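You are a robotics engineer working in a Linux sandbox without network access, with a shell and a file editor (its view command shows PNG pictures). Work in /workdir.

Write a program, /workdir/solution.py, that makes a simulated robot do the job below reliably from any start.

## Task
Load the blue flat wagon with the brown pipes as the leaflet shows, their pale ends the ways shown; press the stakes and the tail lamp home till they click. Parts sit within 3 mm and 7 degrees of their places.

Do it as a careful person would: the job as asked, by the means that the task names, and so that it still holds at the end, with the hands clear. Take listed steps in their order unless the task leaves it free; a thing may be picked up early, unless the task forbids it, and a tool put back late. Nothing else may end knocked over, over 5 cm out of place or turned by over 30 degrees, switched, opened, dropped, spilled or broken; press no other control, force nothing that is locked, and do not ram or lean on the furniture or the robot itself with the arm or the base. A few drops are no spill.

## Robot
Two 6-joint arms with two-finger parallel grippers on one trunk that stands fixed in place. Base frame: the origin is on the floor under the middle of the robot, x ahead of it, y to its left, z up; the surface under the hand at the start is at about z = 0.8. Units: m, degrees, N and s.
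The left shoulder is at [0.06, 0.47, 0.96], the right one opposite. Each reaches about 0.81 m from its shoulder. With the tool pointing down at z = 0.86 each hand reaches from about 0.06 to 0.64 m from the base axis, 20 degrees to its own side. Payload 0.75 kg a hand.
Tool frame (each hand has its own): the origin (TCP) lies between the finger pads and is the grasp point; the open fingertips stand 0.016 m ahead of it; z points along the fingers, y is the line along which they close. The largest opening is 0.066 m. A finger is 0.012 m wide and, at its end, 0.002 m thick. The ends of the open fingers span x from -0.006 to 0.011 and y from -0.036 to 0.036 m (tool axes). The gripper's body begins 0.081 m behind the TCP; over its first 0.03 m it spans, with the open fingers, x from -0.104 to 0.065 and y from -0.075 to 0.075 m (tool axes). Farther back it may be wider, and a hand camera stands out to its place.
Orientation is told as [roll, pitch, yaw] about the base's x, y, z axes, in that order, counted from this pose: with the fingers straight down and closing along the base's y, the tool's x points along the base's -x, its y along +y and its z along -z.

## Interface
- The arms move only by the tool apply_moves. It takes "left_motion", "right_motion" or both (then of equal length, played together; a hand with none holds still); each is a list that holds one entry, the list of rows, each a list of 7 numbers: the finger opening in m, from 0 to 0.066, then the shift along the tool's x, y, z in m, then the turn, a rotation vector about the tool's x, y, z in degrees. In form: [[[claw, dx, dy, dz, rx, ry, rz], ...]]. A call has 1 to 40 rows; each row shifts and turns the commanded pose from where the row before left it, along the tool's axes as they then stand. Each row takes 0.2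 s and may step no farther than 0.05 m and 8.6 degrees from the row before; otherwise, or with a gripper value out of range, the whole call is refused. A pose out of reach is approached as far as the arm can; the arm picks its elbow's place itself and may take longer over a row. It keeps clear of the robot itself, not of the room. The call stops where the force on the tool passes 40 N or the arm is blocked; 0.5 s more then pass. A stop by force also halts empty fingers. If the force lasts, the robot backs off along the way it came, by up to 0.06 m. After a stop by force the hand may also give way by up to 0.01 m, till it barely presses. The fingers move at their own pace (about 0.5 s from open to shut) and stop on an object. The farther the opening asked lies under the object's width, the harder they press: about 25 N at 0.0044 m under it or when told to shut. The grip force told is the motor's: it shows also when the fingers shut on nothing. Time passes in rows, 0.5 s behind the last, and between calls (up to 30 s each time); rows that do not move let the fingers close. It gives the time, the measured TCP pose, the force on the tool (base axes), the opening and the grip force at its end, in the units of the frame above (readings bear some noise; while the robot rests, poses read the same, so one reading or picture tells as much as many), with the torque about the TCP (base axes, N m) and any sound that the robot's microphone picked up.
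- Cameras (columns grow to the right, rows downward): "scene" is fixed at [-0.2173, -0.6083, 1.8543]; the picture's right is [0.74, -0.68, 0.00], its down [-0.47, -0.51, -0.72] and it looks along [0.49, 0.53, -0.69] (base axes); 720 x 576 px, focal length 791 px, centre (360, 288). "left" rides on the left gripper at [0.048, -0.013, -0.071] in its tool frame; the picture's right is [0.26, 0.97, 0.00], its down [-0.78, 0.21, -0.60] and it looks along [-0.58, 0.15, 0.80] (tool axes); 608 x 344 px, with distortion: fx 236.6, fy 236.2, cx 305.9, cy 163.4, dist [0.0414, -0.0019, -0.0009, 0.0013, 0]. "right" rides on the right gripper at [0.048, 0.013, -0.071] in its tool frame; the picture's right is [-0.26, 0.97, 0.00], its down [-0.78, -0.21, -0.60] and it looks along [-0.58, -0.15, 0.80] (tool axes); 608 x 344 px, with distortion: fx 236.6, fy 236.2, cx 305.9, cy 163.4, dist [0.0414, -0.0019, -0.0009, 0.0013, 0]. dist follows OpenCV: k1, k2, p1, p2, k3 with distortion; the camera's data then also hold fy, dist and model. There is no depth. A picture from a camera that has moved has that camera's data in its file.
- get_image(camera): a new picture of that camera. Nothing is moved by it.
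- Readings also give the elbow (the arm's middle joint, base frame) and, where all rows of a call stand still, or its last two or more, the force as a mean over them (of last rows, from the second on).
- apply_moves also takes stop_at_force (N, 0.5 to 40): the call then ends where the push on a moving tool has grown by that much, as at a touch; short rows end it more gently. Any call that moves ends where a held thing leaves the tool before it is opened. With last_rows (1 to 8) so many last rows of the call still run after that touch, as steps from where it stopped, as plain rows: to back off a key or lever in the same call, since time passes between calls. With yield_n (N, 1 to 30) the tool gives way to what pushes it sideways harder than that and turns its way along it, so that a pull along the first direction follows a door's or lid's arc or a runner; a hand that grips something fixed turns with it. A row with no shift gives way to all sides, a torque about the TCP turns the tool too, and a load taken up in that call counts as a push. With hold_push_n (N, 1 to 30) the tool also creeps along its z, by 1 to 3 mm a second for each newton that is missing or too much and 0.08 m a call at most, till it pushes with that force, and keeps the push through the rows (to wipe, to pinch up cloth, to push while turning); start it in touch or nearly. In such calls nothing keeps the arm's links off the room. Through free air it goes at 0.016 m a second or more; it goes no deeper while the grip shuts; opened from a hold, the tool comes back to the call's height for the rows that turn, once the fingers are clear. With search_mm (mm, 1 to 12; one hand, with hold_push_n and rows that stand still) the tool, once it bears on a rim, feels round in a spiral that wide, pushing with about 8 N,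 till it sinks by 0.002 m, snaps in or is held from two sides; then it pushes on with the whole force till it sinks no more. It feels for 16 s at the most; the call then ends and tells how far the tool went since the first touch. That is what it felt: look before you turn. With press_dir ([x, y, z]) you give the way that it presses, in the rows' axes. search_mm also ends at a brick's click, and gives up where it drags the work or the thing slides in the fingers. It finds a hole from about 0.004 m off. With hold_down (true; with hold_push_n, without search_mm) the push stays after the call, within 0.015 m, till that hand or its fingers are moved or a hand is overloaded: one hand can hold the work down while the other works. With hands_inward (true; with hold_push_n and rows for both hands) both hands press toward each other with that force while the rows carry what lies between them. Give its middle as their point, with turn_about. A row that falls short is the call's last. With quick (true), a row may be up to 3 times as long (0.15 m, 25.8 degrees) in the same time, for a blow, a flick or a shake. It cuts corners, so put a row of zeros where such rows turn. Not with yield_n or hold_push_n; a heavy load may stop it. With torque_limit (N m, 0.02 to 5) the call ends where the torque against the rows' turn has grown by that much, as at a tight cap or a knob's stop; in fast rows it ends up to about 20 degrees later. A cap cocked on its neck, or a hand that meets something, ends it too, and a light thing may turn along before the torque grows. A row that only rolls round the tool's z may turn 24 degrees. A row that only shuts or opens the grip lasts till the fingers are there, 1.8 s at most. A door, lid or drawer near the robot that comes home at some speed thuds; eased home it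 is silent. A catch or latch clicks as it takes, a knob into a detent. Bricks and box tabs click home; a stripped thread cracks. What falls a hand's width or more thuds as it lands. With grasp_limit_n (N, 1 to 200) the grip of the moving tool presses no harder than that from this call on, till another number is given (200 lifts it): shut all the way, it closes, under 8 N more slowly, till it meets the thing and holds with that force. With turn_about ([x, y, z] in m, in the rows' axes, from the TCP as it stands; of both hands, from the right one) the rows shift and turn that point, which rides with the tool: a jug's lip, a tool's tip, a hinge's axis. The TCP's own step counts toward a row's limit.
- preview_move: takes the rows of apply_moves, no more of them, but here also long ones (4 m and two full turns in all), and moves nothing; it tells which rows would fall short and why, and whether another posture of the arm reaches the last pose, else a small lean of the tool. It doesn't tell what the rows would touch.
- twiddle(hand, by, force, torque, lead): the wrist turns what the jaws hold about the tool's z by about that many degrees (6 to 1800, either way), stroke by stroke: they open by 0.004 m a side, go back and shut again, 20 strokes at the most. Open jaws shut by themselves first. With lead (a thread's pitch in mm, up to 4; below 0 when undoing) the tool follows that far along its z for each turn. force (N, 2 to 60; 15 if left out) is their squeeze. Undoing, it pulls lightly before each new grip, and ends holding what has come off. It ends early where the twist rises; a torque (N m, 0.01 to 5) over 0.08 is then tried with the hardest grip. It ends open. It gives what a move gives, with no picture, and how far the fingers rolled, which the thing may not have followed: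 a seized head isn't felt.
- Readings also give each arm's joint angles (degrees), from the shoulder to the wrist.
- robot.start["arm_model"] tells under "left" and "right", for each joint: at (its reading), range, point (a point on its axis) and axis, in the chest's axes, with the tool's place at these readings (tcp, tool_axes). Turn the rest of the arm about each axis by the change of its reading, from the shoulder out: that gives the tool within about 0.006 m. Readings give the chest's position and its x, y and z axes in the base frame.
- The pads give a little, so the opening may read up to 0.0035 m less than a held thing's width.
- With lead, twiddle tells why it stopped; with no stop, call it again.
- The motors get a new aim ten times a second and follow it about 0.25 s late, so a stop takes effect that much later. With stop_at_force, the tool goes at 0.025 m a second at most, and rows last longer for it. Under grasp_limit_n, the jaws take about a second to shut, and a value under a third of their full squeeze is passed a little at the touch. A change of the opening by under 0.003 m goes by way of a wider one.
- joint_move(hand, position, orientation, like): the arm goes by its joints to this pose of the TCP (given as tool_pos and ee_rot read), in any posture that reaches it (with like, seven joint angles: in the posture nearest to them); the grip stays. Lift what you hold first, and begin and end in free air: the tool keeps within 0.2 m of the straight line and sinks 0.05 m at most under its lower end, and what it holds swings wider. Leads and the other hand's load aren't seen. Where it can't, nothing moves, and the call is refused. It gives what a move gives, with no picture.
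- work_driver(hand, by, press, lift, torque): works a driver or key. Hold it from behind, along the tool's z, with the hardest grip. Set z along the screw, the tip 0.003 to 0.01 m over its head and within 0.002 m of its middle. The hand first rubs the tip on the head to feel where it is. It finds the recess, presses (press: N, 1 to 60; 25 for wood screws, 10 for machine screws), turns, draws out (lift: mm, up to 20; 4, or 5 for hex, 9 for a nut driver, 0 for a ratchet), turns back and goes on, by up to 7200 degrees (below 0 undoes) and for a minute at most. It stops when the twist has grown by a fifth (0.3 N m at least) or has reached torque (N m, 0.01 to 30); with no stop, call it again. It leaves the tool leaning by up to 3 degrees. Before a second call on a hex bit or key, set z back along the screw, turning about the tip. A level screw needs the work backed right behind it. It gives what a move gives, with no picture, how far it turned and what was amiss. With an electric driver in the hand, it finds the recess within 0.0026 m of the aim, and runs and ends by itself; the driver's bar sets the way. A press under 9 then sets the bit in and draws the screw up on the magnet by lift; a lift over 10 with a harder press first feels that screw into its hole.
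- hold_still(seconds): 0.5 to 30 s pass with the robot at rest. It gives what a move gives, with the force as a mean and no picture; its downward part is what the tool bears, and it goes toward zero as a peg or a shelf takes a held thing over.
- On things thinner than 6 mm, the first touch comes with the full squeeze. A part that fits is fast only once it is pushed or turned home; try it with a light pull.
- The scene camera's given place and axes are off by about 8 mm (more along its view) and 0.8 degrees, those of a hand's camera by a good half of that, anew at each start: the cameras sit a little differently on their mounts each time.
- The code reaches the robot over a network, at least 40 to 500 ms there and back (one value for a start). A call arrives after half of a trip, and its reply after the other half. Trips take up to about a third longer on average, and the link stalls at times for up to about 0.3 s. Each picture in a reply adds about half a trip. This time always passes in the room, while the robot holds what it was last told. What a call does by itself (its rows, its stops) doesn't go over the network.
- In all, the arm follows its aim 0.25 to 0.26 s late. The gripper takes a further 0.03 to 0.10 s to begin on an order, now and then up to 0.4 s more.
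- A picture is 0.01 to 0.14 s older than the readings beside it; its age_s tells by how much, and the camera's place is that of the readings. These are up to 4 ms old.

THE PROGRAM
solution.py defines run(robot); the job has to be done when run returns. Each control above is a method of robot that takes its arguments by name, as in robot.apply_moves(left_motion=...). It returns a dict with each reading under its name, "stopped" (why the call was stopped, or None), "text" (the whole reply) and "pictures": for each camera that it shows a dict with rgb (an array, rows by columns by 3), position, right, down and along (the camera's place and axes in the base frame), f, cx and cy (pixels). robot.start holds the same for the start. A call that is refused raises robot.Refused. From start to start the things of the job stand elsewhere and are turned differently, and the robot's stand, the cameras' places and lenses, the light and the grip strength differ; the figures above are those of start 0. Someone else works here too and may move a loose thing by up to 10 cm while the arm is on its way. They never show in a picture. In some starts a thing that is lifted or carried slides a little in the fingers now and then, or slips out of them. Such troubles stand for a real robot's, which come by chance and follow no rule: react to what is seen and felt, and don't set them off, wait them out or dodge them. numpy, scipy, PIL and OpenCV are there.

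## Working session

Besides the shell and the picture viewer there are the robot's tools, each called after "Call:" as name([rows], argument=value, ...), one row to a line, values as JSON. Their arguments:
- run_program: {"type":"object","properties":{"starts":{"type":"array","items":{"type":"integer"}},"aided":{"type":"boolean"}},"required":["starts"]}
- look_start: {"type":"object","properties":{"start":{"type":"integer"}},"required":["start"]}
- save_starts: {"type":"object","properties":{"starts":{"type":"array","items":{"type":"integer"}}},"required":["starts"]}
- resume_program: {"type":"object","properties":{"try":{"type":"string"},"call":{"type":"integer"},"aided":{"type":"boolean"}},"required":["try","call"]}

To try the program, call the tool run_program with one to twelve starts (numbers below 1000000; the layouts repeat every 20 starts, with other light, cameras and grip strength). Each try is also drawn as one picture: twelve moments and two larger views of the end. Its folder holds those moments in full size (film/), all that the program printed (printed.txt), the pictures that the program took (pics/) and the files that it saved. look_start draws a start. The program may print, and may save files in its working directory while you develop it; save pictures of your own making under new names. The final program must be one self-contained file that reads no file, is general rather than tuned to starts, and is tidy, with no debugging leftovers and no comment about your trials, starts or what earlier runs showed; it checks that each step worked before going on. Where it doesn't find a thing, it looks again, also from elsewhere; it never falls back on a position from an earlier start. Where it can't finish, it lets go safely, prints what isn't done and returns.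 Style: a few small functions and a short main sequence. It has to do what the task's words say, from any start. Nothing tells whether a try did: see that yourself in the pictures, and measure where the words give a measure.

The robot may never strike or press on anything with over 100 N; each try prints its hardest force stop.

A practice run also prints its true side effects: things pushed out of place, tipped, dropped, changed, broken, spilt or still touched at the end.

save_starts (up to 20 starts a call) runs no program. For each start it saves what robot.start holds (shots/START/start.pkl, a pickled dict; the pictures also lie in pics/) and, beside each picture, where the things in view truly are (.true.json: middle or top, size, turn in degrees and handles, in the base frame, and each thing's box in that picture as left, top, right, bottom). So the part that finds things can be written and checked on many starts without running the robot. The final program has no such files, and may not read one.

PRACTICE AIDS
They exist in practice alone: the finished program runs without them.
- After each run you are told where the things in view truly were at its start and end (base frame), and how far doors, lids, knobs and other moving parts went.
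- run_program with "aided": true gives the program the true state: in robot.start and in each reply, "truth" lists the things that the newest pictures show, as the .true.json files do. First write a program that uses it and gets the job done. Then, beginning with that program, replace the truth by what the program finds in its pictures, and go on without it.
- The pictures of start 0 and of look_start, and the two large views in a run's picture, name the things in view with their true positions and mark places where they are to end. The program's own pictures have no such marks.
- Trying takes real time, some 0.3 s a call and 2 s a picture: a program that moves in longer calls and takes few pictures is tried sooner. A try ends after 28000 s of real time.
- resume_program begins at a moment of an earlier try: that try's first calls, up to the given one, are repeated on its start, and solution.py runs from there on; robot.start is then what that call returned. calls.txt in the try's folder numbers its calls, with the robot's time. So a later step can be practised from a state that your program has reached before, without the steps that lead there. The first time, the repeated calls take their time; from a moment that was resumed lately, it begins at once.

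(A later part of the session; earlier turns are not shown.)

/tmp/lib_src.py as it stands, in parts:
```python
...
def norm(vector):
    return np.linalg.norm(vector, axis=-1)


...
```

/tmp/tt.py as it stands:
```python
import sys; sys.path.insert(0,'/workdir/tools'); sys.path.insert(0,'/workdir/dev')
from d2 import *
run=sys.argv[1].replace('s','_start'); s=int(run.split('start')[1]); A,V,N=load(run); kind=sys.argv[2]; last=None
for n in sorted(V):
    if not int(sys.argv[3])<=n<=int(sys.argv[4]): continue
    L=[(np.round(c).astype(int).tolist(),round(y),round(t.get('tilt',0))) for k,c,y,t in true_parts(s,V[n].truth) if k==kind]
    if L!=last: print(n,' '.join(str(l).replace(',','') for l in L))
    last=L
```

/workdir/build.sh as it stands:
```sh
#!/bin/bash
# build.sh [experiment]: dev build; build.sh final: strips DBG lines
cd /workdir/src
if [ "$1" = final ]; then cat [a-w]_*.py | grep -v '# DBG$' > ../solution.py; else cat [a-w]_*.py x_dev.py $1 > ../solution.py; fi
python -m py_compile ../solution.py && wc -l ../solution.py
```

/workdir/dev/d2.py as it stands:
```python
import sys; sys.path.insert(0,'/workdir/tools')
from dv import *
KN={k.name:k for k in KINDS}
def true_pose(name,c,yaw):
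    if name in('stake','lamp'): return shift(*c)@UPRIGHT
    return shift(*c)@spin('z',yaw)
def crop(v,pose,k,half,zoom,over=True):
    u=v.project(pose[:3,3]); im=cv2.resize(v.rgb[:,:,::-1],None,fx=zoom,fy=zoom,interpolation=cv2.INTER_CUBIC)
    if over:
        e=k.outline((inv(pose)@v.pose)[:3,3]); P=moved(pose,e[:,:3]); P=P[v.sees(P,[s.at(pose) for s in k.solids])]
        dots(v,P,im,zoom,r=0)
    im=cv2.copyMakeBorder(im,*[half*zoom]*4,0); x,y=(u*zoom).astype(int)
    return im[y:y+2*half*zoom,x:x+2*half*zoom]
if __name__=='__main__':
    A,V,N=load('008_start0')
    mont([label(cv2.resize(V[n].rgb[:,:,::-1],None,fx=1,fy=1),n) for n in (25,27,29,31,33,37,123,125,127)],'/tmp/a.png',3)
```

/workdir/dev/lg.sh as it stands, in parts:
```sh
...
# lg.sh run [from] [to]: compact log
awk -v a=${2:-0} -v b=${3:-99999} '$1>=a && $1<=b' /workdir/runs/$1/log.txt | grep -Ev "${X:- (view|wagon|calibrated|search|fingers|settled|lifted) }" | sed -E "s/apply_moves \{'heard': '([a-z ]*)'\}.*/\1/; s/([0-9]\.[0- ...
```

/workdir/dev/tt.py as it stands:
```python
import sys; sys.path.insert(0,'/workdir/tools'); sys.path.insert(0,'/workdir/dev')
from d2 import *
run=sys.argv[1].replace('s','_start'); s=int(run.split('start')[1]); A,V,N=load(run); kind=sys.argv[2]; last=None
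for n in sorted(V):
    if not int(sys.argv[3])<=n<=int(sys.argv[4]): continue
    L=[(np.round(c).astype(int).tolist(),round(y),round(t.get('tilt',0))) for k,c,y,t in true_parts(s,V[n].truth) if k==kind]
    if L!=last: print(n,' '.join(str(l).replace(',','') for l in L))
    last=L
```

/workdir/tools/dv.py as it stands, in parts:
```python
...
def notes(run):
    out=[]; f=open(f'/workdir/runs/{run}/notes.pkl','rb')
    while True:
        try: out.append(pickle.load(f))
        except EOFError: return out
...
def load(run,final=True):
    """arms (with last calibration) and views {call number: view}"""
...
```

Call:
run_program(starts=[60,61,66,67,68,69,70,72,73,74,79], aided=true)

```text
start 60: the program ran to its end; ended at 587 s after 206 calls; force stops 0; side effects: none; picture: runs/019_start60/film.png
truly, at the start (base frame, m): brown pipe middle [0.33, -0.13, 0.83], turned -90.0 degrees; brown pipe middle [0.377, -0.13, 0.83], turned -90.0 degrees; wooden saddle middle [0.568, 0.113, 0.82], turned 28.0 degrees; wooden saddle middle [0.349, 0.04, 0.82], turned -85.0 degrees; brown pipe middle [0.424, -0.13, 0.83], turned -90.0 degrees; brown pipe middle [0.471, -0.13, 0.83], turned -90.0 degrees; wooden saddle middle [0.544, 0.012, 0.82], turned 2.0 degrees; wooden saddle middle [0.396, -0.017, 0.82], turned 89.0 degrees; brown pipe middle [0.518, -0.13, 0.83], turned -90.0 degrees; brown pipe middle [0.565, -0.13, 0.83], turned -90.0 degrees; yellow stake middle [0.35, 0.325, 0.854], turned -90.0 degrees; yellow stake middle [0.35, 0.279, 0.854], turned -90.0 degrees; yellow stake middle [0.35, 0.233, 0.854], turned -90.0 degrees; yellow stake middle [0.35, 0.187, 0.854], turned -90.0 degrees; red tail lamp middle [0.361, 0.438,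 0.826], turned 168.0 degrees; blue flat wagon middle [0.492, 0.096, 0.855], turned -90.0 degrees
truly, at the end (base frame, m): brown pipe middle [0.33, -0.13, 0.83], turned -90.0 degrees; brown pipe middle [0.377, -0.13, 0.83], turned -90.0 degrees; wooden saddle middle [0.322, 0.116, 0.82], turned 0.0 degrees; wooden saddle middle [0.349, 0.04, 0.82], turned -85.0 degrees; brown pipe middle [0.424, -0.13, 0.83], turned -90.0 degrees; brown pipe middle [0.471, -0.13, 0.83], turned -90.0 degrees; wooden saddle middle [0.375, 0.158, 0.82], turned -19.0 degrees; wooden saddle middle [0.396, -0.017, 0.82], turned 89.0 degrees; brown pipe middle [0.518, -0.13, 0.83], turned -90.0 degrees; brown pipe middle [0.565, -0.13, 0.83], turned -90.0 degrees; yellow stake middle [0.35, 0.325, 0.854], turned -90.0 degrees; yellow stake middle [0.35, 0.279, 0.854], turned -90.0 degrees; yellow stake middle [0.35, 0.233, 0.854], turned -90.0 degrees; yellow stake middle [0.35, 0.187, 0.854], turned -90.0 degrees; red tail lamp middle [0.361, 0.438, 0.826], turned 168.0 degrees; leaflet middle [0.493, 0.446, 0.947], turned -90.0 degrees
truly, parts that move: blue flat wagon second wheelset turns from 0 (shut) to 360 (open) degrees: 0 at the start, 0 to 0 on the way, 0 at the end; blue flat wagon first wheelset turns from 0 (shut) to 360 (open) degrees: -0 at the start, -0 to 1.7 on the way, 1.7 at the end; signal arm turns from 0 (shut) to 45 (open) degrees: -0 at the start, -0 to -0 on the way, -0 at the end; signal lever turns from 0 (shut) to 45 (open) degrees: -0 at the start, -0 to -0 on the way, -0 at the end
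Setback: the place is out of reach.
587 206 87

start 61: the program ran to its end; ended at 298 s after 112 calls; force stops 0; side effects: none; picture: runs/019_start61/film.png
truly, at the start (base frame, m): brown pipe middle [0.33, -0.13, 0.83], turned -90.0 degrees; brown pipe middle [0.377, -0.13, 0.83], turned -90.0 degrees; wooden saddle middle [0.403, 0.135, 0.82], turned -76.0 degrees; wooden saddle middle [0.331, 0.097, 0.82], turned 176.0 degrees; brown pipe middle [0.424, -0.13, 0.83], turned -90.0 degrees; brown pipe middle [0.471, -0.13, 0.83], turned -90.0 degrees; wooden saddle middle [0.364, 0.032, 0.82], turned -90.0 degrees; wooden saddle middle [0.578, 0.051, 0.82], turned 154.0 degrees; brown pipe middle [0.518, -0.13, 0.83], turned -90.0 degrees; brown pipe middle [0.565, -0.13, 0.83], turned -90.0 degrees; yellow stake middle [0.35, 0.325, 0.854], turned -90.0 degrees; yellow stake middle [0.35, 0.279, 0.854], turned -90.0 degrees; yellow stake middle [0.35, 0.233, 0.854], turned -90.0 degrees; yellow stake middle [0.35, 0.187, 0.854], turned -90.0 degrees; red tail lamp middle [0.332, 0.457, 0.826], turned 41.0 degrees; blue flat wagon middle [0.492, 0.096, 0.855], turned -90.0 degrees
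truly, at the end (base frame, m): brown pipe middle [0.33, -0.13, 0.83], turned -90.0 degrees; brown pipe middle [0.377, -0.13, 0.83], turned -90.0 degrees; wooden saddle middle [0.403, 0.135, 0.82], turned -76.0 degrees; wooden saddle middle [0.331, 0.097, 0.82], turned 176.0 degrees; brown pipe middle [0.424, -0.13, 0.83], turned -90.0 degrees; brown pipe middle [0.471, -0.13, 0.83], turned -90.0 degrees; wooden saddle middle [0.364, 0.032, 0.82], turned -90.0 degrees; wooden saddle middle [0.508, 0.017, 0.876], turned -178.0 degrees; brown pipe middle [0.518, -0.13, 0.83], turned -90.0 degrees; brown pipe middle [0.565, -0.13, 0.83], turned -90.0 degrees; yellow stake middle [0.35, 0.325, 0.854], turned -90.0 degrees; yellow stake middle [0.35, 0.279, 0.854], turned -90.0 degrees; yellow stake middle [0.35, 0.233, 0.854], turned -90.0 degrees; yellow stake middle [0.35, 0.187, 0.854], turned -90.0 degrees; red tail lamp middle [0.332, 0.457, 0.826], turned 41.0 degrees; leaflet middle [0.493, 0.446, 0.947], turned -90.0 degrees
truly, parts that move: blue flat wagon second wheelset turns from 0 (shut) to 360 (open) degrees: 0 at the start, 0 to 0 on the way, 0 at the end; signal arm turns from 0 (shut) to 45 (open) degrees: -0 at the start, -0 to -0 on the way, -0 at the end
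Setback: the left arm was stopped (stopped in row 15 (left hand): the held thing left the tool; the commanded pose is now the measured one).
298 112 50

start 66: the program ran to its end; ended at 636 s after 206 calls; force stops 0; side effects: none; picture: runs/019_start66/film.png
truly, at the start (base frame, m): brown pipe middle [0.33, -0.13, 0.83], turned -90.0 degrees; brown pipe middle [0.377, -0.13, 0.83], turned -90.0 degrees; wooden saddle middle [0.366, 0.115, 0.82], turned 81.0 degrees; wooden saddle middle [0.364, 0.08, 0.82], turned -90.0 degrees; brown pipe middle [0.424, -0.13, 0.83], turned -90.0 degrees; brown pipe middle [0.471, -0.13, 0.83], turned -90.0 degrees; wooden saddle middle [0.565, 0.018, 0.82], turned 36.0 degrees; wooden saddle middle [0.349, 0.018, 0.82], turned -100.0 degrees; brown pipe middle [0.518, -0.13, 0.83], turned -90.0 degrees; brown pipe middle [0.565, -0.13, 0.83], turned -90.0 degrees; yellow stake middle [0.35, 0.325, 0.854], turned -90.0 degrees; yellow stake middle [0.35, 0.279, 0.854], turned -90.0 degrees; yellow stake middle [0.35, 0.233, 0.854], turned -90.0 degrees; yellow stake middle [0.35, 0.187, 0.854], turned -90.0 degrees; red tail lamp middle [0.35, 0.38, 0.826], turned -90.0 degrees; blue flat wagon middle [0.492, 0.096, 0.855], turned -90.0 degrees
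truly, at the end (base frame, m): brown pipe middle [0.329, -0.129, 0.83], turned -90.0 degrees; brown pipe middle [0.376, -0.13, 0.83], turned -90.0 degrees; wooden saddle middle [0.366, 0.115, 0.82], turned 81.0 degrees; wooden saddle middle [0.364, 0.081, 0.82], turned -90.0 degrees; brown pipe middle [0.423, -0.13, 0.83], turned -90.0 degrees; brown pipe middle [0.47, -0.13, 0.83], turned -90.0 degrees; wooden saddle middle [0.406, 0.031, 0.82], turned 68.0 degrees; wooden saddle middle [0.349, 0.019, 0.82], turned -100.0 degrees; brown pipe middle [0.517, -0.13, 0.83], turned -90.0 degrees; brown pipe middle [0.564, -0.13, 0.83], turned -90.0 degrees; yellow stake middle [0.35, 0.326, 0.854], turned -90.0 degrees; yellow stake middle [0.35, 0.28, 0.854], turned -90.0 degrees; yellow stake middle [0.35, 0.234, 0.854], turned -90.0 degrees; yellow stake middle [0.35, 0.188, 0.854], turned -90.0 degrees; red tail lamp middle [0.35, 0.381, 0.826], turned -90.0 degrees; leaflet middle [0.492, 0.446, 0.947], turned -90.0 degrees
truly, parts that move: signal arm turns from 0 (shut) to 45 (open) degrees: -0 at the start, -0 to -0 on the way, -0 at the end; signal lever turns from 0 (shut) to 45 (open) degrees: -0 at the start, -0 to -0 on the way, -0 at the end
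Setback: the fingers did not get the saddle.
Setback: the fingers did not get the saddle.
Setback: the fingers did not get the saddle.
Setback: the fingers did not get the saddle.
Setback: the left arm was stopped (stopped in row 4 (left hand): the held thing left the tool; the commanded pose is now the measured one).
636 206 98

start 67: the program ran to its end; ended at 241 s after 79 calls; force stops 0; side effects: none; picture: runs/019_start67/film.png
truly, at the start (base frame, m): brown pipe middle [0.33, -0.13, 0.83], turned -90.0 degrees; brown pipe middle [0.377, -0.13, 0.83], turned -90.0 degrees; wooden saddle middle [0.378, 0.139, 0.82], turned -124.0 degrees; wooden saddle middle [0.364, 0.08, 0.82], turned -90.0 degrees; brown pipe middle [0.424, -0.13, 0.83], turned -90.0 degrees; brown pipe middle [0.471, -0.13, 0.83], turned -90.0 degrees; wooden saddle middle [0.364, 0.032, 0.82], turned -90.0 degrees; wooden saddle middle [0.577, 0.09, 0.82], turned -9.0 degrees; brown pipe middle [0.518, -0.13, 0.83], turned -90.0 degrees; brown pipe middle [0.566, -0.042, 0.828], turned -91.0 degrees; yellow stake middle [0.35, 0.325, 0.854], turned -90.0 degrees; yellow stake middle [0.35, 0.279, 0.854], turned -90.0 degrees; yellow stake middle [0.35, 0.233, 0.854], turned -90.0 degrees; yellow stake middle [0.35, 0.187, 0.854], turned -90.0 degrees; red tail lamp middle [0.384, 0.208, 0.826], turned -70.0 degrees; blue flat wagon middle [0.492, 0.096, 0.855], turned -90.0 degrees
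truly, at the end (base frame, m): brown pipe middle [0.33, -0.13, 0.83], turned -90.0 degrees; brown pipe middle [0.377, -0.13, 0.83], turned -90.0 degrees; wooden saddle middle [0.378, 0.139, 0.82], turned -124.0 degrees; wooden saddle middle [0.364, 0.08, 0.82], turned -90.0 degrees; brown pipe middle [0.424, -0.13, 0.83], turned -90.0 degrees; brown pipe middle [0.471, -0.13, 0.83], turned -90.0 degrees; wooden saddle middle [0.364, 0.032, 0.82], turned -90.0 degrees; wooden saddle middle [0.339, 0.595, 0.82], turned 144.0 degrees; brown pipe middle [0.518, -0.13, 0.83], turned -90.0 degrees; brown pipe middle [0.566, -0.042, 0.828], turned -91.0 degrees; yellow stake middle [0.35, 0.325, 0.854], turned -90.0 degrees; yellow stake middle [0.35, 0.279, 0.854], turned -90.0 degrees; yellow stake middle [0.35, 0.233, 0.854], turned -90.0 degrees; yellow stake middle [0.35, 0.187, 0.854], turned -90.0 degrees; red tail lamp middle [0.384, 0.208, 0.826], turned -70.0 degrees; leaflet middle [0.493, 0.446, 0.947], turned -90.0 degrees
truly, parts that move: signal arm turns from 0 (shut) to 45 (open) degrees: -0 at the start, -0 to -0 on the way, -0 at the end
241 79 46

start 68: the program ran to its end; ended at 446 s after 146 calls; force stops 0; side effects: none; picture: runs/019_start68/film.png
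truly, at the start (base frame, m): brown pipe middle [0.38, -0.03, 0.83], turned -90.0 degrees; brown pipe middle [0.427, -0.03, 0.83], turned -90.0 degrees; wooden saddle middle [0.479, 0.26, 0.82], turned -160.0 degrees; wooden saddle middle [0.628, 0.191, 0.82], turned -149.0 degrees; brown pipe middle [0.474, -0.03, 0.83], turned -90.0 degrees; brown pipe middle [0.521, -0.03, 0.83], turned -90.0 degrees; wooden saddle middle [0.398, 0.214, 0.82], turned -46.0 degrees; wooden saddle middle [0.388, 0.083, 0.82], turned -108.0 degrees; brown pipe middle [0.568, -0.03, 0.83], turned -90.0 degrees; brown pipe middle [0.615, -0.03, 0.83], turned -90.0 degrees; yellow stake middle [0.4, 0.425, 0.854], turned -90.0 degrees; yellow stake middle [0.4, 0.379, 0.854], turned -90.0 degrees; yellow stake middle [0.4, 0.333, 0.854], turned -90.0 degrees; yellow stake middle [0.4, 0.287, 0.854], turned -90.0 degrees; red tail lamp middle [0.38, 0.518, 0.826], turned 18.0 degrees; blue flat wagon middle [0.542, 0.196, 0.855], turned -90.0 degrees
truly, at the end (base frame, m): brown pipe middle [0.38, -0.03, 0.83], turned -90.0 degrees; brown pipe middle [0.427, -0.03, 0.83], turned -90.0 degrees; wooden saddle middle [0.441, 0.157, 0.82], turned -127.0 degrees; brown pipe middle [0.474, -0.03, 0.83], turned -90.0 degrees; wooden saddle middle [0.398, 0.214, 0.82], turned -46.0 degrees; wooden saddle middle [0.388, 0.083, 0.82], turned -108.0 degrees; brown pipe middle [0.568, -0.03, 0.83], turned -90.0 degrees; brown pipe middle [0.615, -0.03, 0.83], turned -90.0 degrees; yellow stake middle [0.4, 0.425, 0.854], turned -90.0 degrees; yellow stake middle [0.4, 0.379, 0.854], turned -90.0 degrees; yellow stake middle [0.4, 0.333, 0.854], turned -90.0 degrees; yellow stake middle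 [0.4, 0.287, 0.854], turned -90.0 degrees; red tail lamp middle [0.38, 0.518, 0.826], turned 18.0 degrees; leaflet middle [0.543, 0.546, 0.947], turned -90.0 degrees; pipe loading board middle [0.497, 0.32, 0.831], turned -90.0 degrees; blue flat wagon middle [0.542, 0.196, 0.855], turned -91.0 degrees
truly, parts that move: blue flat wagon second wheelset turns from 0 (shut) to 360 (open) degrees: 0 at the start, 0 to 0.2 on the way, 0.2 at the end; signal arm turns from 0 (shut) to 45 (open) degrees: -0 at the start, -0 to -0 on the way, -0 at the end; green locomotive second wheelset turns from 0 (shut) to 360 (open) degrees: -0 at the start, -0 to -0 on the way, -0 at the end
Setback: the left arm was stopped (stopped in row 5 (left hand): the held thing left the tool; the commanded pose is now the measured one).
Setback: the saddle is not where it was.
446 146 72

start 69: the program ran to its end; ended at 321 s after 113 calls; force stops 0; side effects: none; picture: runs/019_start69/film.png
truly, at the start (base frame, m): brown pipe middle [0.28, -0.13, 0.83], turned -90.0 degrees; brown pipe middle [0.327, -0.13, 0.83], turned -90.0 degrees; wooden saddle middle [0.386, 0.013, 0.82], turned -2.0 degrees; wooden saddle middle [0.314, 0.08, 0.82], turned -90.0 degrees; brown pipe middle [0.374, -0.13, 0.83], turned -90.0 degrees; brown pipe middle [0.421, -0.13, 0.83], turned -90.0 degrees; wooden saddle middle [0.314, 0.032, 0.82], turned -90.0 degrees; wooden saddle middle [0.314, -0.016, 0.82], turned -90.0 degrees; brown pipe middle [0.468, -0.13, 0.83], turned -90.0 degrees; brown pipe middle [0.515, -0.13, 0.83], turned -90.0 degrees; yellow stake middle [0.3, 0.325, 0.854], turned -90.0 degrees; yellow stake middle [0.3, 0.279, 0.854], turned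 -90.0 degrees; yellow stake middle [0.3, 0.233, 0.854], turned -90.0 degrees; yellow stake middle [0.3, 0.187, 0.854], turned -90.0 degrees; red tail lamp middle [0.353, 0.17, 0.826], turned 172.0 degrees; blue flat wagon middle [0.442, 0.096, 0.855], turned -90.0 degrees
truly, at the end (base frame, m): brown pipe middle [0.28, -0.13, 0.83], turned -90.0 degrees; brown pipe middle [0.327, -0.13, 0.83], turned -90.0 degrees; wooden saddle middle [0.375, 0.028, 0.823], turned -132.0 degrees; wooden saddle middle [0.314, 0.08, 0.82], turned -90.0 degrees; brown pipe middle [0.374, -0.13, 0.83], turned -90.0 degrees; brown pipe middle [0.421, -0.13, 0.83], turned -90.0 degrees; wooden saddle middle [0.311, 0.031, 0.82], turned -91.0 degrees; wooden saddle middle [0.314, -0.016, 0.82], turned -90.0 degrees; brown pipe middle [0.468, -0.13, 0.83], turned -90.0 degrees; brown pipe middle [0.515, -0.13, 0.83], turned -90.0 degrees; yellow stake middle [0.3, 0.325, 0.854], turned -90.0 degrees; yellow stake middle [0.3, 0.279, 0.854], turned -90.0 degrees; yellow stake middle [0.3, 0.233, 0.854], turned -90.0 degrees; yellow stake middle [0.3, 0.187, 0.854], turned -90.0 degrees; red tail lamp middle [0.353, 0.17, 0.826], turned 172.0 degrees; leaflet middle [0.443, 0.446, 0.947], turned -90.0 degrees
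truly, parts that move: blue flat wagon second wheelset turns from 0 (shut) to 360 (open) degrees: 0 at the start, -1.5 to 0 on the way, -1.5 at the end; signal arm turns from 0 (shut) to 45 (open) degrees: -0 at the start, -0 to -0 on the way, -0 at the end; blue flat wagon first wheelset turns from 0 (shut) to 360 (open) degrees: -2.3 at the start, -2.3 to -2.3 on the way, -2.3 at the end
Setback: the right arm was stopped (stopped in row 13 (right hand): the held thing left the tool; the commanded pose is now the measured one).
321 113 58

start 70: the program ran to its end; ended at 275 s after 97 calls; force stops 0; side effects: none; picture: runs/019_start70/film.png
truly, at the start (base frame, m): brown pipe middle [0.28, -0.13, 0.83], turned -90.0 degrees; brown pipe middle [0.327, -0.13, 0.83], turned -90.0 degrees; wooden saddle middle [0.519, 0.091, 0.82], turned -16.0 degrees; wooden saddle middle [0.303, 0.118, 0.82], turned -156.0 degrees; brown pipe middle [0.374, -0.13, 0.83], turned -90.0 degrees; brown pipe middle [0.421, -0.13, 0.83], turned -90.0 degrees; wooden saddle middle [0.314, 0.032, 0.82], turned -90.0 degrees; wooden saddle middle [0.314, -0.016, 0.82], turned -90.0 degrees; brown pipe middle [0.468, -0.13, 0.83], turned -90.0 degrees; brown pipe middle [0.515, -0.13, 0.83], turned -90.0 degrees; yellow stake middle [0.3, 0.325, 0.854], turned -90.0 degrees; yellow stake middle [0.3, 0.279, 0.854], turned -90.0 degrees; yellow stake middle [0.3, 0.233, 0.854], turned -90.0 degrees; yellow stake middle [0.3, 0.187, 0.854], turned -90.0 degrees; red tail lamp middle [0.35, 0.125, 0.826], turned -48.0 degrees; pipe loading board middle [0.397, 0.22, 0.831], turned -90.0 degrees
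truly, at the end (base frame, m): brown pipe middle [0.28, -0.13, 0.83], turned -90.0 degrees; brown pipe middle [0.327, -0.13, 0.83], turned -90.0 degrees; wooden saddle middle [0.287, 0.594, 0.82], turned -30.0 degrees; wooden saddle middle [0.303, 0.118, 0.82], turned -156.0 degrees; brown pipe middle [0.374, -0.13, 0.83], turned -90.0 degrees; brown pipe middle [0.421, -0.13, 0.83], turned -90.0 degrees; wooden saddle middle [0.314, 0.032, 0.82], turned -90.0 degrees; wooden saddle middle [0.314, -0.016, 0.82], turned -90.0 degrees; brown pipe middle [0.468, -0.13, 0.83], turned -90.0 degrees; brown pipe middle [0.515, -0.13, 0.83], turned -90.0 degrees; yellow stake middle [0.3, 0.325, 0.854], turned -90.0 degrees; yellow stake middle [0.3, 0.279, 0.854], turned -90.0 degrees; yellow stake middle [0.3, 0.233, 0.854], turned -90.0 degrees; yellow stake middle [0.3, 0.187, 0.854], turned -90.0 degrees; red tail lamp middle [0.35, 0.125, 0.826], turned -48.0 degrees; leaflet middle [0.443, 0.446, 0.947], turned -90.0 degrees
truly, parts that move: signal arm turns from 0 (shut) to 45 (open) degrees: -0 at the start, -0 to -0 on the way, -0 at the end
275 97 52

start 72: the program ran to its end; ended at 248 s after 86 calls; force stops 0; side effects: none; picture: runs/019_start72/film.png
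truly, at the start (base frame, m): brown pipe middle [0.33, -0.13, 0.83], turned -90.0 degrees; brown pipe middle [0.377, -0.13, 0.83], turned -90.0 degrees; wooden saddle middle [0.577, -0.005, 0.82], turned -123.0 degrees; wooden saddle middle [0.364, 0.08, 0.82], turned -90.0 degrees; brown pipe middle [0.424, -0.13, 0.83], turned -90.0 degrees; brown pipe middle [0.471, -0.13, 0.83], turned -90.0 degrees; wooden saddle middle [0.364, 0.032, 0.82], turned -90.0 degrees; wooden saddle middle [0.393, 0.114, 0.82], turned -97.0 degrees; brown pipe middle [0.518, -0.13, 0.83], turned -90.0 degrees; brown pipe middle [0.565, -0.13, 0.83], turned -90.0 degrees; yellow stake middle [0.35, 0.325, 0.854], turned -90.0 degrees; yellow stake middle [0.35, 0.279, 0.854], turned -90.0 degrees; yellow stake middle [0.35, 0.233, 0.854], turned -90.0 degrees; yellow stake middle [0.35, 0.187, 0.854], turned -90.0 degrees; red tail lamp middle [0.352, 0.414, 0.826], turned -116.0 degrees; blue flat wagon middle [0.492, 0.096, 0.855], turned -90.0 degrees
truly, at the end (base frame, m): brown pipe middle [0.33, -0.13, 0.83], turned -90.0 degrees; brown pipe middle [0.377, -0.13, 0.83], turned -90.0 degrees; wooden saddle middle [0.354, -0.013, 0.82], turned -90.0 degrees; wooden saddle middle [0.364, 0.08, 0.82], turned -90.0 degrees; brown pipe middle [0.424, -0.13, 0.83], turned -90.0 degrees; brown pipe middle [0.471, -0.13, 0.83], turned -90.0 degrees; wooden saddle middle [0.364, 0.032, 0.82], turned -90.0 degrees; wooden saddle middle [0.393, 0.114, 0.82], turned -97.0 degrees; brown pipe middle [0.518, -0.13, 0.83], turned -90.0 degrees; brown pipe middle [0.565, -0.13, 0.83], turned -90.0 degrees; yellow stake middle [0.35, 0.325, 0.854], turned -90.0 degrees; yellow stake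 middle [0.35, 0.279, 0.854], turned -90.0 degrees; yellow stake middle [0.35, 0.233, 0.854], turned -90.0 degrees; yellow stake middle [0.35, 0.187, 0.854], turned -90.0 degrees; red tail lamp middle [0.352, 0.414, 0.826], turned -116.0 degrees; leaflet middle [0.493, 0.446, 0.947], turned -90.0 degrees
truly, parts that move: blue flat wagon second wheelset turns from 0 (shut) to 360 (open) degrees: 0 at the start, 0 to 0 on the way, 0 at the end; signal arm turns from 0 (shut) to 45 (open) degrees: -0 at the start, -0 to -0 on the way, -0 at the end; signal lever turns from 0 (shut) to 45 (open) degrees: -0 at the start, -0 to -0 on the way, -0 at the end
248 86 46

start 73: the program ran to its end; ended at 305 s after 105 calls; force stops 0; side effects: none; picture: runs/019_start73/film.png
truly, at the start (base frame, m): brown pipe middle [0.38, -0.13, 0.83], turned -90.0 degrees; brown pipe middle [0.427, -0.13, 0.83], turned -90.0 degrees; wooden saddle middle [0.453, 0.143, 0.82], turned 67.0 degrees; wooden saddle middle [0.414, 0.08, 0.82], turned -90.0 degrees; brown pipe middle [0.474, -0.13, 0.83], turned -90.0 degrees; brown pipe middle [0.521, -0.13, 0.83], turned -90.0 degrees; wooden saddle middle [0.39, 0.017, 0.82], turned 99.0 degrees; wooden saddle middle [0.414, -0.016, 0.82], turned -90.0 degrees; brown pipe middle [0.635, 0.044, 0.825], turned 74.0 degrees; brown pipe middle [0.629, -0.153, 0.825], turned -35.0 degrees; yellow stake middle [0.4, 0.325, 0.854], turned -90.0 degrees; yellow stake middle [0.4, 0.279, 0.854], turned -90.0 degrees; yellow stake middle [0.4, 0.233, 0.854], turned -90.0 degrees; yellow stake middle [0.4, 0.187, 0.854], turned -90.0 degrees; red tail lamp middle [0.409, 0.423, 0.826], turned -15.0 degrees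; blue flat wagon middle [0.542, 0.096, 0.855], turned -90.0 degrees
truly, at the end (base frame, m): brown pipe middle [0.38, -0.13, 0.83], turned -90.0 degrees; brown pipe middle [0.427, -0.13, 0.83], turned -90.0 degrees; wooden saddle middle [0.399, 0.129, 0.82], turned 90.0 degrees; wooden saddle middle [0.414, 0.08, 0.82], turned -90.0 degrees; brown pipe middle [0.474, -0.13, 0.83], turned -90.0 degrees; brown pipe middle [0.521, -0.13, 0.83], turned -90.0 degrees; wooden saddle middle [0.39, 0.017, 0.82], turned 99.0 degrees; wooden saddle middle [0.414, -0.016, 0.82], turned -90.0 degrees; brown pipe middle [0.629, -0.153, 0.825], turned -35.0 degrees; yellow stake middle [0.4, 0.325, 0.854], turned -90.0 degrees; yellow stake middle [0.4, 0.279, 0.854], turned -90.0 degrees; yellow stake middle [0.4, 0.233, 0.854], turned -90.0 degrees; yellow stake middle [0.4, 0.187, 0.854], turned -90.0 degrees; red tail lamp middle [0.409, 0.423, 0.826], turned -15.0 degrees; leaflet middle [0.543, 0.446, 0.947], turned -90.0 degrees; pipe loading board middle [0.497, 0.22, 0.831], turned -90.0 degrees
truly, parts that move: blue flat wagon first wheelset turns from 0 (shut) to 360 (open) degrees: -0 at the start, -0 to -0 on the way, -0 at the end; signal arm turns from 0 (shut) to 45 (open) degrees: -0 at the start, -0 to -0 on the way, -0 at the end
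Setback: the fingers did not get the pipe.
Setback: no pipe can be brought to its place.
305 105 58

start 74: the program ran to its end; ended at 267 s after 89 calls; force stops 0; side effects: none; picture: runs/019_start74/film.png
truly, at the start (base frame, m): brown pipe middle [0.28, -0.08, 0.83], turned -90.0 degrees; brown pipe middle [0.327, -0.08, 0.83], turned -90.0 degrees; wooden saddle middle [0.314, 0.178, 0.82], turned -90.0 degrees; wooden saddle middle [0.314, 0.13, 0.82], turned -90.0 degrees; brown pipe middle [0.374, -0.08, 0.83], turned -90.0 degrees; brown pipe middle [0.421, -0.08, 0.83], turned -90.0 degrees; wooden saddle middle [0.314, 0.082, 0.82], turned -90.0 degrees; wooden saddle middle [0.515, 0.053, 0.82], turned 28.0 degrees; brown pipe middle [0.468, -0.08, 0.83], turned -90.0 degrees; brown pipe middle [0.515, -0.08, 0.83], turned -90.0 degrees; yellow stake middle [0.3, 0.375, 0.854], turned -90.0 degrees; yellow stake middle [0.3, 0.329, 0.854], turned -90.0 degrees; yellow stake middle [0.3, 0.283, 0.854], turned -90.0 degrees; yellow stake middle [0.3, 0.237, 0.854], turned -90.0 degrees; red tail lamp middle [0.31, 0.514, 0.826], turned -107.0 degrees; blue flat wagon middle [0.442, 0.146, 0.855], turned -90.0 degrees
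truly, at the end (base frame, m): brown pipe middle [0.28, -0.08, 0.83], turned -90.0 degrees; brown pipe middle [0.327, -0.08, 0.83], turned -90.0 degrees; wooden saddle middle [0.314, 0.178, 0.82], turned -90.0 degrees; wooden saddle middle [0.314, 0.13, 0.82], turned -90.0 degrees; brown pipe middle [0.374, -0.08, 0.83], turned -90.0 degrees; brown pipe middle [0.421, -0.08, 0.83], turned -90.0 degrees; wooden saddle middle [0.312, 0.084, 0.82], turned -90.0 degrees; wooden saddle middle [0.306, 0.055, 0.826], turned 19.0 degrees; brown pipe middle [0.468, -0.08, 0.83], turned -90.0 degrees; brown pipe middle [0.515, -0.08, 0.83], turned -90.0 degrees; yellow stake middle [0.3, 0.375, 0.854], turned -90.0 degrees; yellow stake middle [0.3, 0.329, 0.854], turned -90.0 degrees; yellow stake middle [0.3, 0.283, 0.854], turned -90.0 degrees; yellow stake middle [0.3, 0.237, 0.854], turned -90.0 degrees; red tail lamp middle [0.31, 0.514, 0.826], turned -108.0 degrees; leaflet middle [0.443, 0.496, 0.947], turned -90.0 degrees
truly, parts that move: blue flat wagon second wheelset turns from 0 (shut) to 360 (open) degrees: 0 at the start, 0 to 1.7 on the way, 1.7 at the end; signal arm turns from 0 (shut) to 45 (open) degrees: -0 at the start, -0 to -0 on the way, -0 at the end; signal lever turns from 0 (shut) to 45 (open) degrees: -0 at the start, -0 to -0 on the way, -0 at the end
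267 89 51

start 79: the program ran to its end; ended at 273 s after 100 calls; force stops 0; side effects: none; picture: runs/019_start79/film.png
truly, at the start (base frame, m): brown pipe middle [0.28, -0.08, 0.83], turned -90.0 degrees; brown pipe middle [0.327, -0.08, 0.83], turned -90.0 degrees; wooden saddle middle [0.314, 0.178, 0.82], turned -90.0 degrees; wooden saddle middle [0.314, 0.13, 0.82], turned -90.0 degrees; brown pipe middle [0.374, -0.107, 0.83], turned -90.0 degrees; brown pipe middle [0.421, -0.08, 0.83], turned -90.0 degrees; wooden saddle middle [0.514, 0.076, 0.82], turned 9.0 degrees; wooden saddle middle [0.29, 0.083, 0.82], turned -80.0 degrees; brown pipe middle [0.468, -0.08, 0.83], turned -90.0 degrees; brown pipe middle [0.515, -0.08, 0.83], turned -90.0 degrees; yellow stake middle [0.3, 0.375, 0.854], turned -90.0 degrees; yellow stake middle [0.3, 0.329, 0.854], turned -90.0 degrees; yellow stake middle [0.3, 0.283, 0.854], turned -90.0 degrees; yellow stake middle [0.3, 0.237, 0.854], turned -90.0 degrees; red tail lamp middle [0.324, 0.465, 0.826], turned -145.0 degrees; blue flat wagon middle [0.442, 0.146, 0.855], turned -90.0 degrees
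truly, at the end (base frame, m): brown pipe middle [0.28, -0.08, 0.83], turned -90.0 degrees; brown pipe middle [0.327, -0.08, 0.83], turned -90.0 degrees; wooden saddle middle [0.314, 0.178, 0.82], turned -90.0 degrees; wooden saddle middle [0.314, 0.13, 0.82], turned -90.0 degrees; brown pipe middle [0.374, -0.107, 0.83], turned -90.0 degrees; brown pipe middle [0.421, -0.08, 0.83], turned -90.0 degrees; wooden saddle middle [0.359, 0.026, 0.82], turned 26.0 degrees; wooden saddle middle [0.29, 0.083, 0.82], turned -80.0 degrees; brown pipe middle [0.468, -0.08, 0.83], turned -90.0 degrees; brown pipe middle [0.515, -0.08, 0.83], turned -90.0 degrees; yellow stake middle [0.3, 0.375, 0.854], turned -90.0 degrees; yellow stake middle [0.3, 0.329, 0.854], turned -90.0 degrees; yellow stake middle [0.3, 0.283, 0.854], turned -90.0 degrees; yellow stake middle [0.3, 0.237, 0.854], turned -90.0 degrees; red tail lamp middle [0.324, 0.465, 0.826], turned -145.0 degrees; leaflet middle [0.443, 0.496, 0.947], turned -90.0 degrees
truly, parts that move: blue flat wagon second wheelset turns from 0 (shut) to 360 (open) degrees: 0 at the start, -0.7 to 2.2 on the way, -0.7 at the end; signal arm turns from 0 (shut) to 45 (open) degrees: -0 at the start, -0 to -0 on the way, -0 at the end
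Setback: the fingers did not get the saddle.
273 100 61
```

```bash
cd /workdir && for r in 60 61 66 68 69 72 73 74 79 67 70; do echo == $r; grep -E " (pinch|plan|before|gripped|lifted|blocked|SETBACK|spot|lower|inspect|astray) " runs/019_start$r/log.txt | awk '$3!="pinch" || $5<100' | sed -E "s/([0-9]\.[0-9])[0-9]/\1/g; s/\.0\b//g; s/^([0-9]+) [0-9]+ /\1 /; s/saddle //; s/ False.*\] (\[[^]]*\]) \[[^]]*\]$/ >\1/; s/(lower).*\] (\[[^]]*\]) \[[^]]*\]$/\1\2/; s/(inspect [a-z]* \[[^]]*\]) \[[^]]*\]/\1/; s/the (left|right) arm was stopped \(stopped in//; s/; the comm.*//" | cut -c1-75 | tr '\n' '|' | cut -c1-1500; echo; done
```

```text
== 60
57 pinch left 9.6 4 [-45.8 -22.9 -9.4 -21.3 16.4] 24.6|57 plan left 16.8 >[-114 34 6]|60 spot 0 222|62 before [-0 -0 -0] 0.6 0.5|67 gripped 14.1 [1.6 1 1.6] [-5.9 3.3 0.7]|68 lifted 13.8 [-0.9 0.4 -1.4]|70 lower[-0 -0.3 0]|75 inspect left [-1.9 5.5 -0.2] 0.2 0.8|78 inspect right [-0.5 0.5 0] 0 1|99 pinch right 18.9 5.4 [-37.8 -74 9.4 33.5 18.6] 20|99 plan right 26.5 >[-114 20 6]|101 spot 0 222|103 before [-2.3 -0.6 -0] 0.6 0.3|106 SETBACK the place is out of reach|143 pinch left 0.3 0 [40.1 -78.3 0.5 4 16.6] 19.9|143 pinch right 3.5 1.1 [-37.9 82 -4 -34 16.4] 20.7|143 plan left 6.5 >[-86 -22 6]|146 spot 0 30|149 before [0.2 -0.1 -0] 0.7 1|156 gripped 13.2 [0 0.8 0.7] [-0.1 -0.2 -0.3]|157 lifted 13.2 [-0.2 0.3 -2.8]|159 lower[0.2 0.2 -0.1]|164 inspect left [-0.1 0.9 0.1] 0.7 0.6|164 pinch right 20.8 7.7 [-39.3 108.7 -11.5 -35.9 17.8] 20.3|164 plan right 27.9 >[-114 62 6]|167 spot 0 222|170 before [-0.1 1.4 0.2] 0.6 0.6|178 gripped 12.9 [3.1 -2.5 0.7] [-3.1 -3.3 2.6]|179 lifted 12.9 [1 0.1 -3.3]|181 lower[0.7 -1 0]|187 inspect left [-2.7 1.6 -0.5] 0.6 0.9|187 plan left 10.4 >[-170 20 6]|189 spot 0 222|192 before [-0.4 0 0] 0.7 0.8|197 gripped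 12.9 [-0 0.2 -0.4] [1.5 0.3 3.3]|198 lifted 12.9 [-0.3 0.3 -2.6]|200 lower[0.2 0.2 -0]|205 inspect left [0.4 0.1 0] 0.7 0.6|

== 61
56 pinch left 10 6.1 [47.5 -172 12.7 19.2 13.5] 25|56 plan left 17.2 >[-100 -22 6]|59 spot 0 222|62 before [-0.1 0.5 0.2] 0.6 1|67 gripped 14.2 [0.5 -0.2 0.7] [-5.1 5.4 -0.1]|68 lifted 14 [0.4 -0.9 -2.2]|73 SETBACK  row 15 (left hand): the held thing left the tool|

== 66
57 pinch right 13.4 7.2 [-36.7 -112.1 5.9 31.7 16.8] 27.3|57 plan right 20.9 >[-86 -106 6]|59 spot 0 222|62 before [-0.8 0.3 -0.1] 0.7 0.9|70 gripped 0 [-0.6 0.5 7.2] [-2.1 -2.7 -1.9]|73 SETBACK the fingers did not get the saddle|84 pinch left 30.7 9.4 [-5.4 157 14.8 18.3 17.9] 25.6|84 pinch right 14.9 6.3 [-32.4 69.9 -4.7 -35 17.4] 27.2|84 plan right 22.5 >[-86 -106 6]|86 spot 0 222|89 before [0.1 -0 0] 0.5 0.9|94 gripped 0 [7.3 -4.3 5.6] [-5.4 -6 3.3]|97 SETBACK the fingers did not get the saddle|107 pinch left 16.4 6.7 [-7.7 157.1 12 19.5 18.7] 23.6|107 pinch right 26.2 12.9 [-37.4 69.6 -6.7 -37.3 17.3] 27.5|107 plan left 23.2 >[-170 420 6]|110 spot 0 222|113 before [-0.4 -0.6 0.2] 0.6 0.9|117 blocked 6.1 [2.3 -1.8 6.6]|120 SETBACK the fingers did not get the saddle|129 pinch left 22.5 5.3 [-5.1 -53.2 -13.2 -27.4 17.9] 20.4|129 pinch right 22.2 10.3 [-37 68.2 -6.5 -36.8 17.3] 29.9|129 plan left 29.4 >[-128 -120 6]|132 spot 0 222|135 before [0.1 0.2 -0] 0.7 0.6|139 blocked 7.4 [-5.7 5.3 4.6]|142 SETBACK the fingers did not get the saddle|153 pinch left 16.9 6.7 [-7.7 157 12.6 20.1 18.8] 23.5|153 pinch right 24.5 15.3 [-50.8 59.2 -2.7 -35.3 17.6] 25.4|153 plan left 23.8 >[-170 420 6]|156 spot 0 222|160 before [-0.1 -0.1 -0.2] 0.7 1|168 gripped 13.3 [-0.3 -4.8 4.8] [7 -6.6 0.7]|173 SETBACK  row 4 (left hand): the held thing left the tool|182 pinch left 24.4 6.2 [-9.1 -31.5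 -17.5 -23.4 18.2] 20.4|182 pinch right 31.7 19.8 [-34.3 -106.7 10.9 35.6 19.8] 27.6|182 plan left 31.4 >

== 68
56 pinch left 5.6 1 [-38.9 -40.1 2.3 -23.7 17.2] 22.5|56 plan left 12.2 >[-114 -64 6]|59 spot 0 222|61 before [0.4 0.5 -0.2] 0.6 0.5|67 gripped 13.7 [5.2 8 2.2] [-5.9 4.5 0.4]|68 lifted 13.3 [-0.6 0.4 -2]|69 astray left [-0.3 -3.3 -2.2 -0.4 -1.5 -0.5] [2.9 -1.5 29.2]|76 SETBACK  row 5 (left hand): the held thing left the tool|87 pinch left 2 0.4 [42.2 -78.9 7.3 14.5 16.1] 20.6|87 plan left 8.5 >[-100 -36 6]|90 spot 0 222|93 before [0.7 0.3 -0.2] 0.6 1|97 gripped 12.9 [0.2 0.3 -0.1] [0.8 -0.8 5]|98 lifted 12.9 [-0.8 -0.3 -2.7]|101 lower[-0.5 0.7 0.6]|106 inspect left [-1.1 -2.9 0.1] 0.7 0.6|106 pinch left 1.7 0.2 [33.1 -68.6 0.4 -15 16.9] 21|106 pinch right 5.3 0.8 [33.4 88.5 -5.1 -22.8 15.3] 22.2|106 plan left 8 >[-100 -92 6]|108 spot 0 222|111 before [5.3 -1.8 0.5] 0.1 0.8|111 SETBACK the is not where it was|

== 69
57 pinch left 6 2.6 [-41.6 -112.7 11.4 4.2 15.1] 21.7|57 pinch right 3 1 [-35.9 70.3 -7.1 -28.4 16.9] 21.5|57 plan right 9.8 >[-114 62 6]|59 spot 0 222|61 before [0.5 0.1 -0.1] 0.5 1|66 gripped 14 [-1.6 1.6 1.7] [-3.9 -4.4 3]|67 lifted 13.2 [-1.5 0.1 -3.6]|72 SETBACK  row 13 (right hand): the held thing left the tool|

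== 72
56 pinch right 17.6 10.4 [-9.2 173.7 -18.9 24 17.1] 26.3|56 plan right 25.4 >[-142 -106 6]|58 spot 0 222|60 before [-0.6 0 -0.6] 0.6 1|65 gripped 14.1 [0 1 1.4] [-5.5 -3.7 2.3]|66 lifted 13.1 [1.1 0.6 -2.8]|68 lower[1.5 -0.4 3]|73 inspect right [0.8 -1.1 -0.2] 0.1 0.8|76 inspect left [-1.9 0.4 0.7] 0 1|

== 73
59 pinch left 11.1 2.4 [75.1 -93.6 25.7 -12.6 14.3] 30.4|59 pinch right 18.5 7.8 [-54.7 34.2 23.4 -36.5 22] 34|59 plan pipe left 17.6 >[-170 500 11.5]|62 spot 0 280|65 before pipe [0.3 0.4 -0.3] 0.7 1|73 gripped 0 [-0.1 -0.8 0.5] [7.1 -2.8 2]|76 SETBACK the fingers did not get the pipe|86 plan left 11 >[-142 34 6]|89 spot 0 129|92 before [0.2 0 0] 0.7 0.7|96 gripped 12.8 [-0.4 0.4 0.9] [1.2 -0.1 5.9]|97 lifted 12.8 [0.3 -1.1 -2.3]|99 lower[-0.4 0.1 0.3]|104 inspect left [-0 -0.4 0.1] 0.6 0.6|104 plan pipe left 1000.6 True [0 0 0] [133.8 -65.3 8.2] [-19 0 120.8] [-0 |104 SETBACK no pipe can be brought to its place|

== 74
56 pinch left 3 0.2 [-43 -53.2 -2.2 -23.6 17] 20.1|56 pinch right 10.8 7 [-39.8 57.9 -4.6 -27.3 16.5] 27.4|56 plan left 10 >[-142 -106 6]|59 spot 0 222|61 before [0.1 1 -0.1] 0.6 0.5|67 gripped 13.3 [-0.1 0.3 0.3] [-6.9 6.7 0.8]|68 lifted 13 [3.8 -3.2 -1.8]|70 lower[2.4 -0.7 3.3]|75 inspect left [-4.3 2.6 0.2] 0 0.9|78 inspect right [-0.5 0.3 -0] 0 0.9|

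== 79
55 pinch left 5.4 0 [-41.6 93.4 -1.1 22.2 17.4] 20|55 pinch right 5.7 1.2 [-36.4 -91.4 9.9 34.3 17.2] 20.6|55 plan left 11.9 >[-156 500 6]|58 spot 0 222|61 before [-0.5 0.1 0.2] 0.7 1|65 blocked 7.8 [-3.5 5.3 3.7]|68 SETBACK the fingers did not get the saddle|77 pinch left 5.2 0.1 [-42.7 -88.8 2.5 -23.3 17.1] 20.1|77 pinch right 5.9 1.3 [-36.5 89.1 -11 -37.3 17.1] 20.7|77 plan left 11.8 >[-86 -120 6]|80 spot 0 222|83 before [-0.5 0.3 0.1] 0.7 0.5|91 gripped 13.1 [-1 -0.8 1] [-3.5 2.6 0.6]|92 lifted 13.1 [0.1 -0.6 -2.8]|94 lower[1.1 -0.2 -1.3]|99 inspect left [4.4 -0.1 -0.7] 0.7 0.9|

== 67
57 pinch left 5 0.6 [39.9 -105.6 11.8 -3.1 14.6] 20.7|57 plan left 12.1 >[-156 500 6]|60 spot 0 222|63 before [0.1 -0.3 0.2] 0.6 1|69 gripped 13 [-0.9 0.3 -1.4] [6.1 -4.4 1]|70 lifted 13 [-0.1 0.1 -2.4]|73 lower[-0.7 0.3 -0.6]|78 inspect left [2.2 0.3 0.2] 0.7 0.9|

== 70
56 pinch left 2.1 0.3 [40.4 -113.4 6.6 1.6 15.5] 20.5|56 plan left 8.6 >[-86 62 6]|59 spot 0 222|61 before [0.2 0.8 0] 0.6 1|67 gripped 13 [-0 0.1 0.2] [-2.8 2.9 1.5]|68 lifted 13 [2.1 -1.4 -2.2]|71 lower[-1 0.2 0.7]|76 inspect left [-0.3 -3.3 -0.5] 0.6 0.9|76 plan left 10.9 >[-156 500 6]|79 spot 0 222|83 before [-1.1 -0.2 0.9] 0.6 0.8|87 gripped 12.7 [-0.4 1.3 0] [-0.7 0.5 0.3]|88 lifted 12.7 [-0.5 -0.6 -2.2]|91 lower[-1 -1.1 0.2]|96 inspect left [-1.1 -0.8 0.4] 0.7 0.8|
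```

```bash
cd /workdir && cat > /tmp/f.py <<'E'
import cv2,glob,sys,numpy as np
ims=[]
for a in sys.argv[1:]:
    r,t=a.split(':'); fs=sorted(glob.glob('/workdir/runs/%s/film/*.png'%r.replace('s','_start')))
    print(r,[f.split('_')[-1][:-5] for f in fs])
E
python /tmp/f.py 019s61:0 019s69:0 019s68:0 019s74:0 019s60:0 019s72:0; for r in 61 69 68 74; do echo $r $(sed -n 64,77p runs/019_start$r/calls.txt | awk '{printf "%s:%s ", $1,$2}'); done; python dev/tt.py 019s61 saddle 60 90 | tail -1;  python dev/tt.py 019s69 saddle 60 90 | tail -1; python dev/tt.py 019s68 saddle 60 112 | tail -3; python dev/tt.py 019s60 saddle 60 110 | tail -3; python dev/tt.py 019s72 saddle 60 90 | tail -2; python dev/tt.py 019s74 saddle 60 90 | tail -2;  python dev/tt.py 019s66 saddle 60 190 | cut -c1-200 | grep -oE "^[0-9]+|\(\[[0-9]+ [^)]*\)" | tr '\n' ' '
```

```text
019s61 ['0', '14', '39', '57', '79', '101', '131', '166', '201', '231', '272', '298']
019s69 ['0', '19', '35', '60', '73', '100', '119', '179', '201', '248', '282', '321']
019s68 ['0', '21', '54', '79', '109', '142', '174', '211', '252', '311', '378', '446']
019s74 ['0', '15', '36', '60', '76', '96', '117', '135', '176', '208', '238', '267']
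019s60 ['0', '20', '56', '82', '114', '178', '209', '265', '331', '394', '503', '587']
019s72 ['0', '15', '36', '50', '64', '94', '105', '137', '169', '192', '231', '248']
61 64:183.7 65:186.1 66:186.9 67:188.3 68:189.9 69:193.6 70:194.4 71:195.2 72:196.6 73:198.9 74:201.1 75:201.2 76:203.7 77:203.8
69 64:192.7 65:193.6 66:195.0 67:196.6 68:199.9 69:200.8 70:201.6 71:203.1 72:205.3 73:211.1 74:216.2 75:216.3 76:218.6 77:218.7
68 64:189.9 65:190.8 66:191.7 67:193.2 68:195.0 69:200.9 70:201.8 71:210.6 72:212.2 73:213.1 74:214.0 75:215.6 76:217.8 77:226.7
74 64:191.7 65:192.6 66:193.5 67:195.0 68:196.9 69:204.7 70:208.3 71:209.2 72:210.7 73:213.2 74:216.5 75:216.8 76:221.4 77:226.4
75 ([-89 39 6] 14 0) ([-161 1 6] 266 0) ([-128 -64 6] 0 0) ([16 -79 62] -88 34)
75 ([-67 -68 9] -42 90) ([-128 -16 6] 0 0) ([-131 -65 6] -1 0) ([-128 -112 6] 0 0)
61 ([-63 64 6] -70 0) ([86 -5 6] -59 0) ([-144 18 6] 44 0) ([-154 -113 6] -18 0)
80 ([-63 64 6] -70 0) ([-94 -159 7] -48 90) ([-144 18 6] 44 0) ([-154 -113 6] -18 0)
106 ([-101 -39 6] -37 0) ([-94 -159 7] -42 90) ([-144 18 6] 44 0) ([-154 -113 6] -18 0)
97 ([-84 16 6] 100 0) ([-143 -56 6] 5 0) ([52 -84 6] 92 0) ([-96 -113 6] 179 0)
99 ([-84 16 6] 100 0) ([-143 -56 6] 5 0) ([-96 -113 6] 179 0)
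103 ([-84 16 6] 100 0) ([-143 -56 6] 5 0) ([52 -84 6] 92 0) ([-96 -113 6] 179 0)
60 ([85 -101 6] -33 0) ([-128 -16 6] 0 0) ([-128 -64 6] 0 0) ([-99 18 6] -7 0)
73 ([-138 -109 6] 0 0) ([-128 -16 6] 0 0) ([-128 -64 6] 0 0) ([-99 18 6] -7 0)
61 ([-128 32 6] 0 0) ([-128 -16 6] 0 0) ([-128 -64 6] 0 0) ([73 -93 6] 118 0)
75 ([-128 32 6] 0 0) ([-128 -16 6] 0 0) ([-130 -62 6] 0 0) ([-136 -91 12] 109 38)
62 ([73 -78 6] 126 0) 77 ([76 -62 6] 126 0) 100 ([80 -57 6] 131 0) 145 ([82 -59 6] 131 0) 175 ([75 -68 6] 139 0) 
```

```bash
cd /workdir && cat > src/y_peek.py <<'E'

def run(robot):
    arm = 'left' if robot.start['left_width'] < 0.03 else 'right'
    for k in range(3):
        r = robot.get_image(camera='scene'); robot.get_image(camera=arm)
        tcp = np.array(r[arm + '_tool_pos'])
        t = min((t for t in r['truth'] if 'saddle' in t['name']), key=lambda t: norm(np.array(t['middle']) - tcp))
        print(r['time'], r[arm + '_width'], tcp, {k: v for k, v in t.items() if k in ('middle', 'turn', 'tilt', 'foot_top_z', 'yaw')})
        if k == 0: robot.apply_moves(**{arm + '_motion': [[[0, 0, 0, -0.004, 0, 0, 0]] * 6]})
        if k == 1: robot.hold_still(seconds=5)
E
./build.sh y_peek.py; python - <<'E'
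import pickle
N=[];f=open('/workdir/runs/019_start61/notes.pkl','rb')
while True:
    try:N.append(pickle.load(f))
    except EOFError:break
v=[r for r in N if r[0]=='view'][-1][2]; print([t for t in v['truth'] if 'saddle' in str(t)][0])
E
```

```text
1692 ../solution.py
{'name': 'wooden saddle', 'centre': [0.403, 0.135, 0.82], 'size': [0.014, 0.09, 0.012], 'yaw': -76.0, 'tilt': 0, 'foot_top_z': [0.814, 0.826]}
```

```bash
cd /workdir && sed -i "s/t\['middle'\]/t['centre']/; s/('middle', 'turn', 'tilt'/('centre', 'turn', 'tilt'/" src/y_peek.py && ./build.sh y_peek.py
```

```text
1692 ../solution.py
```

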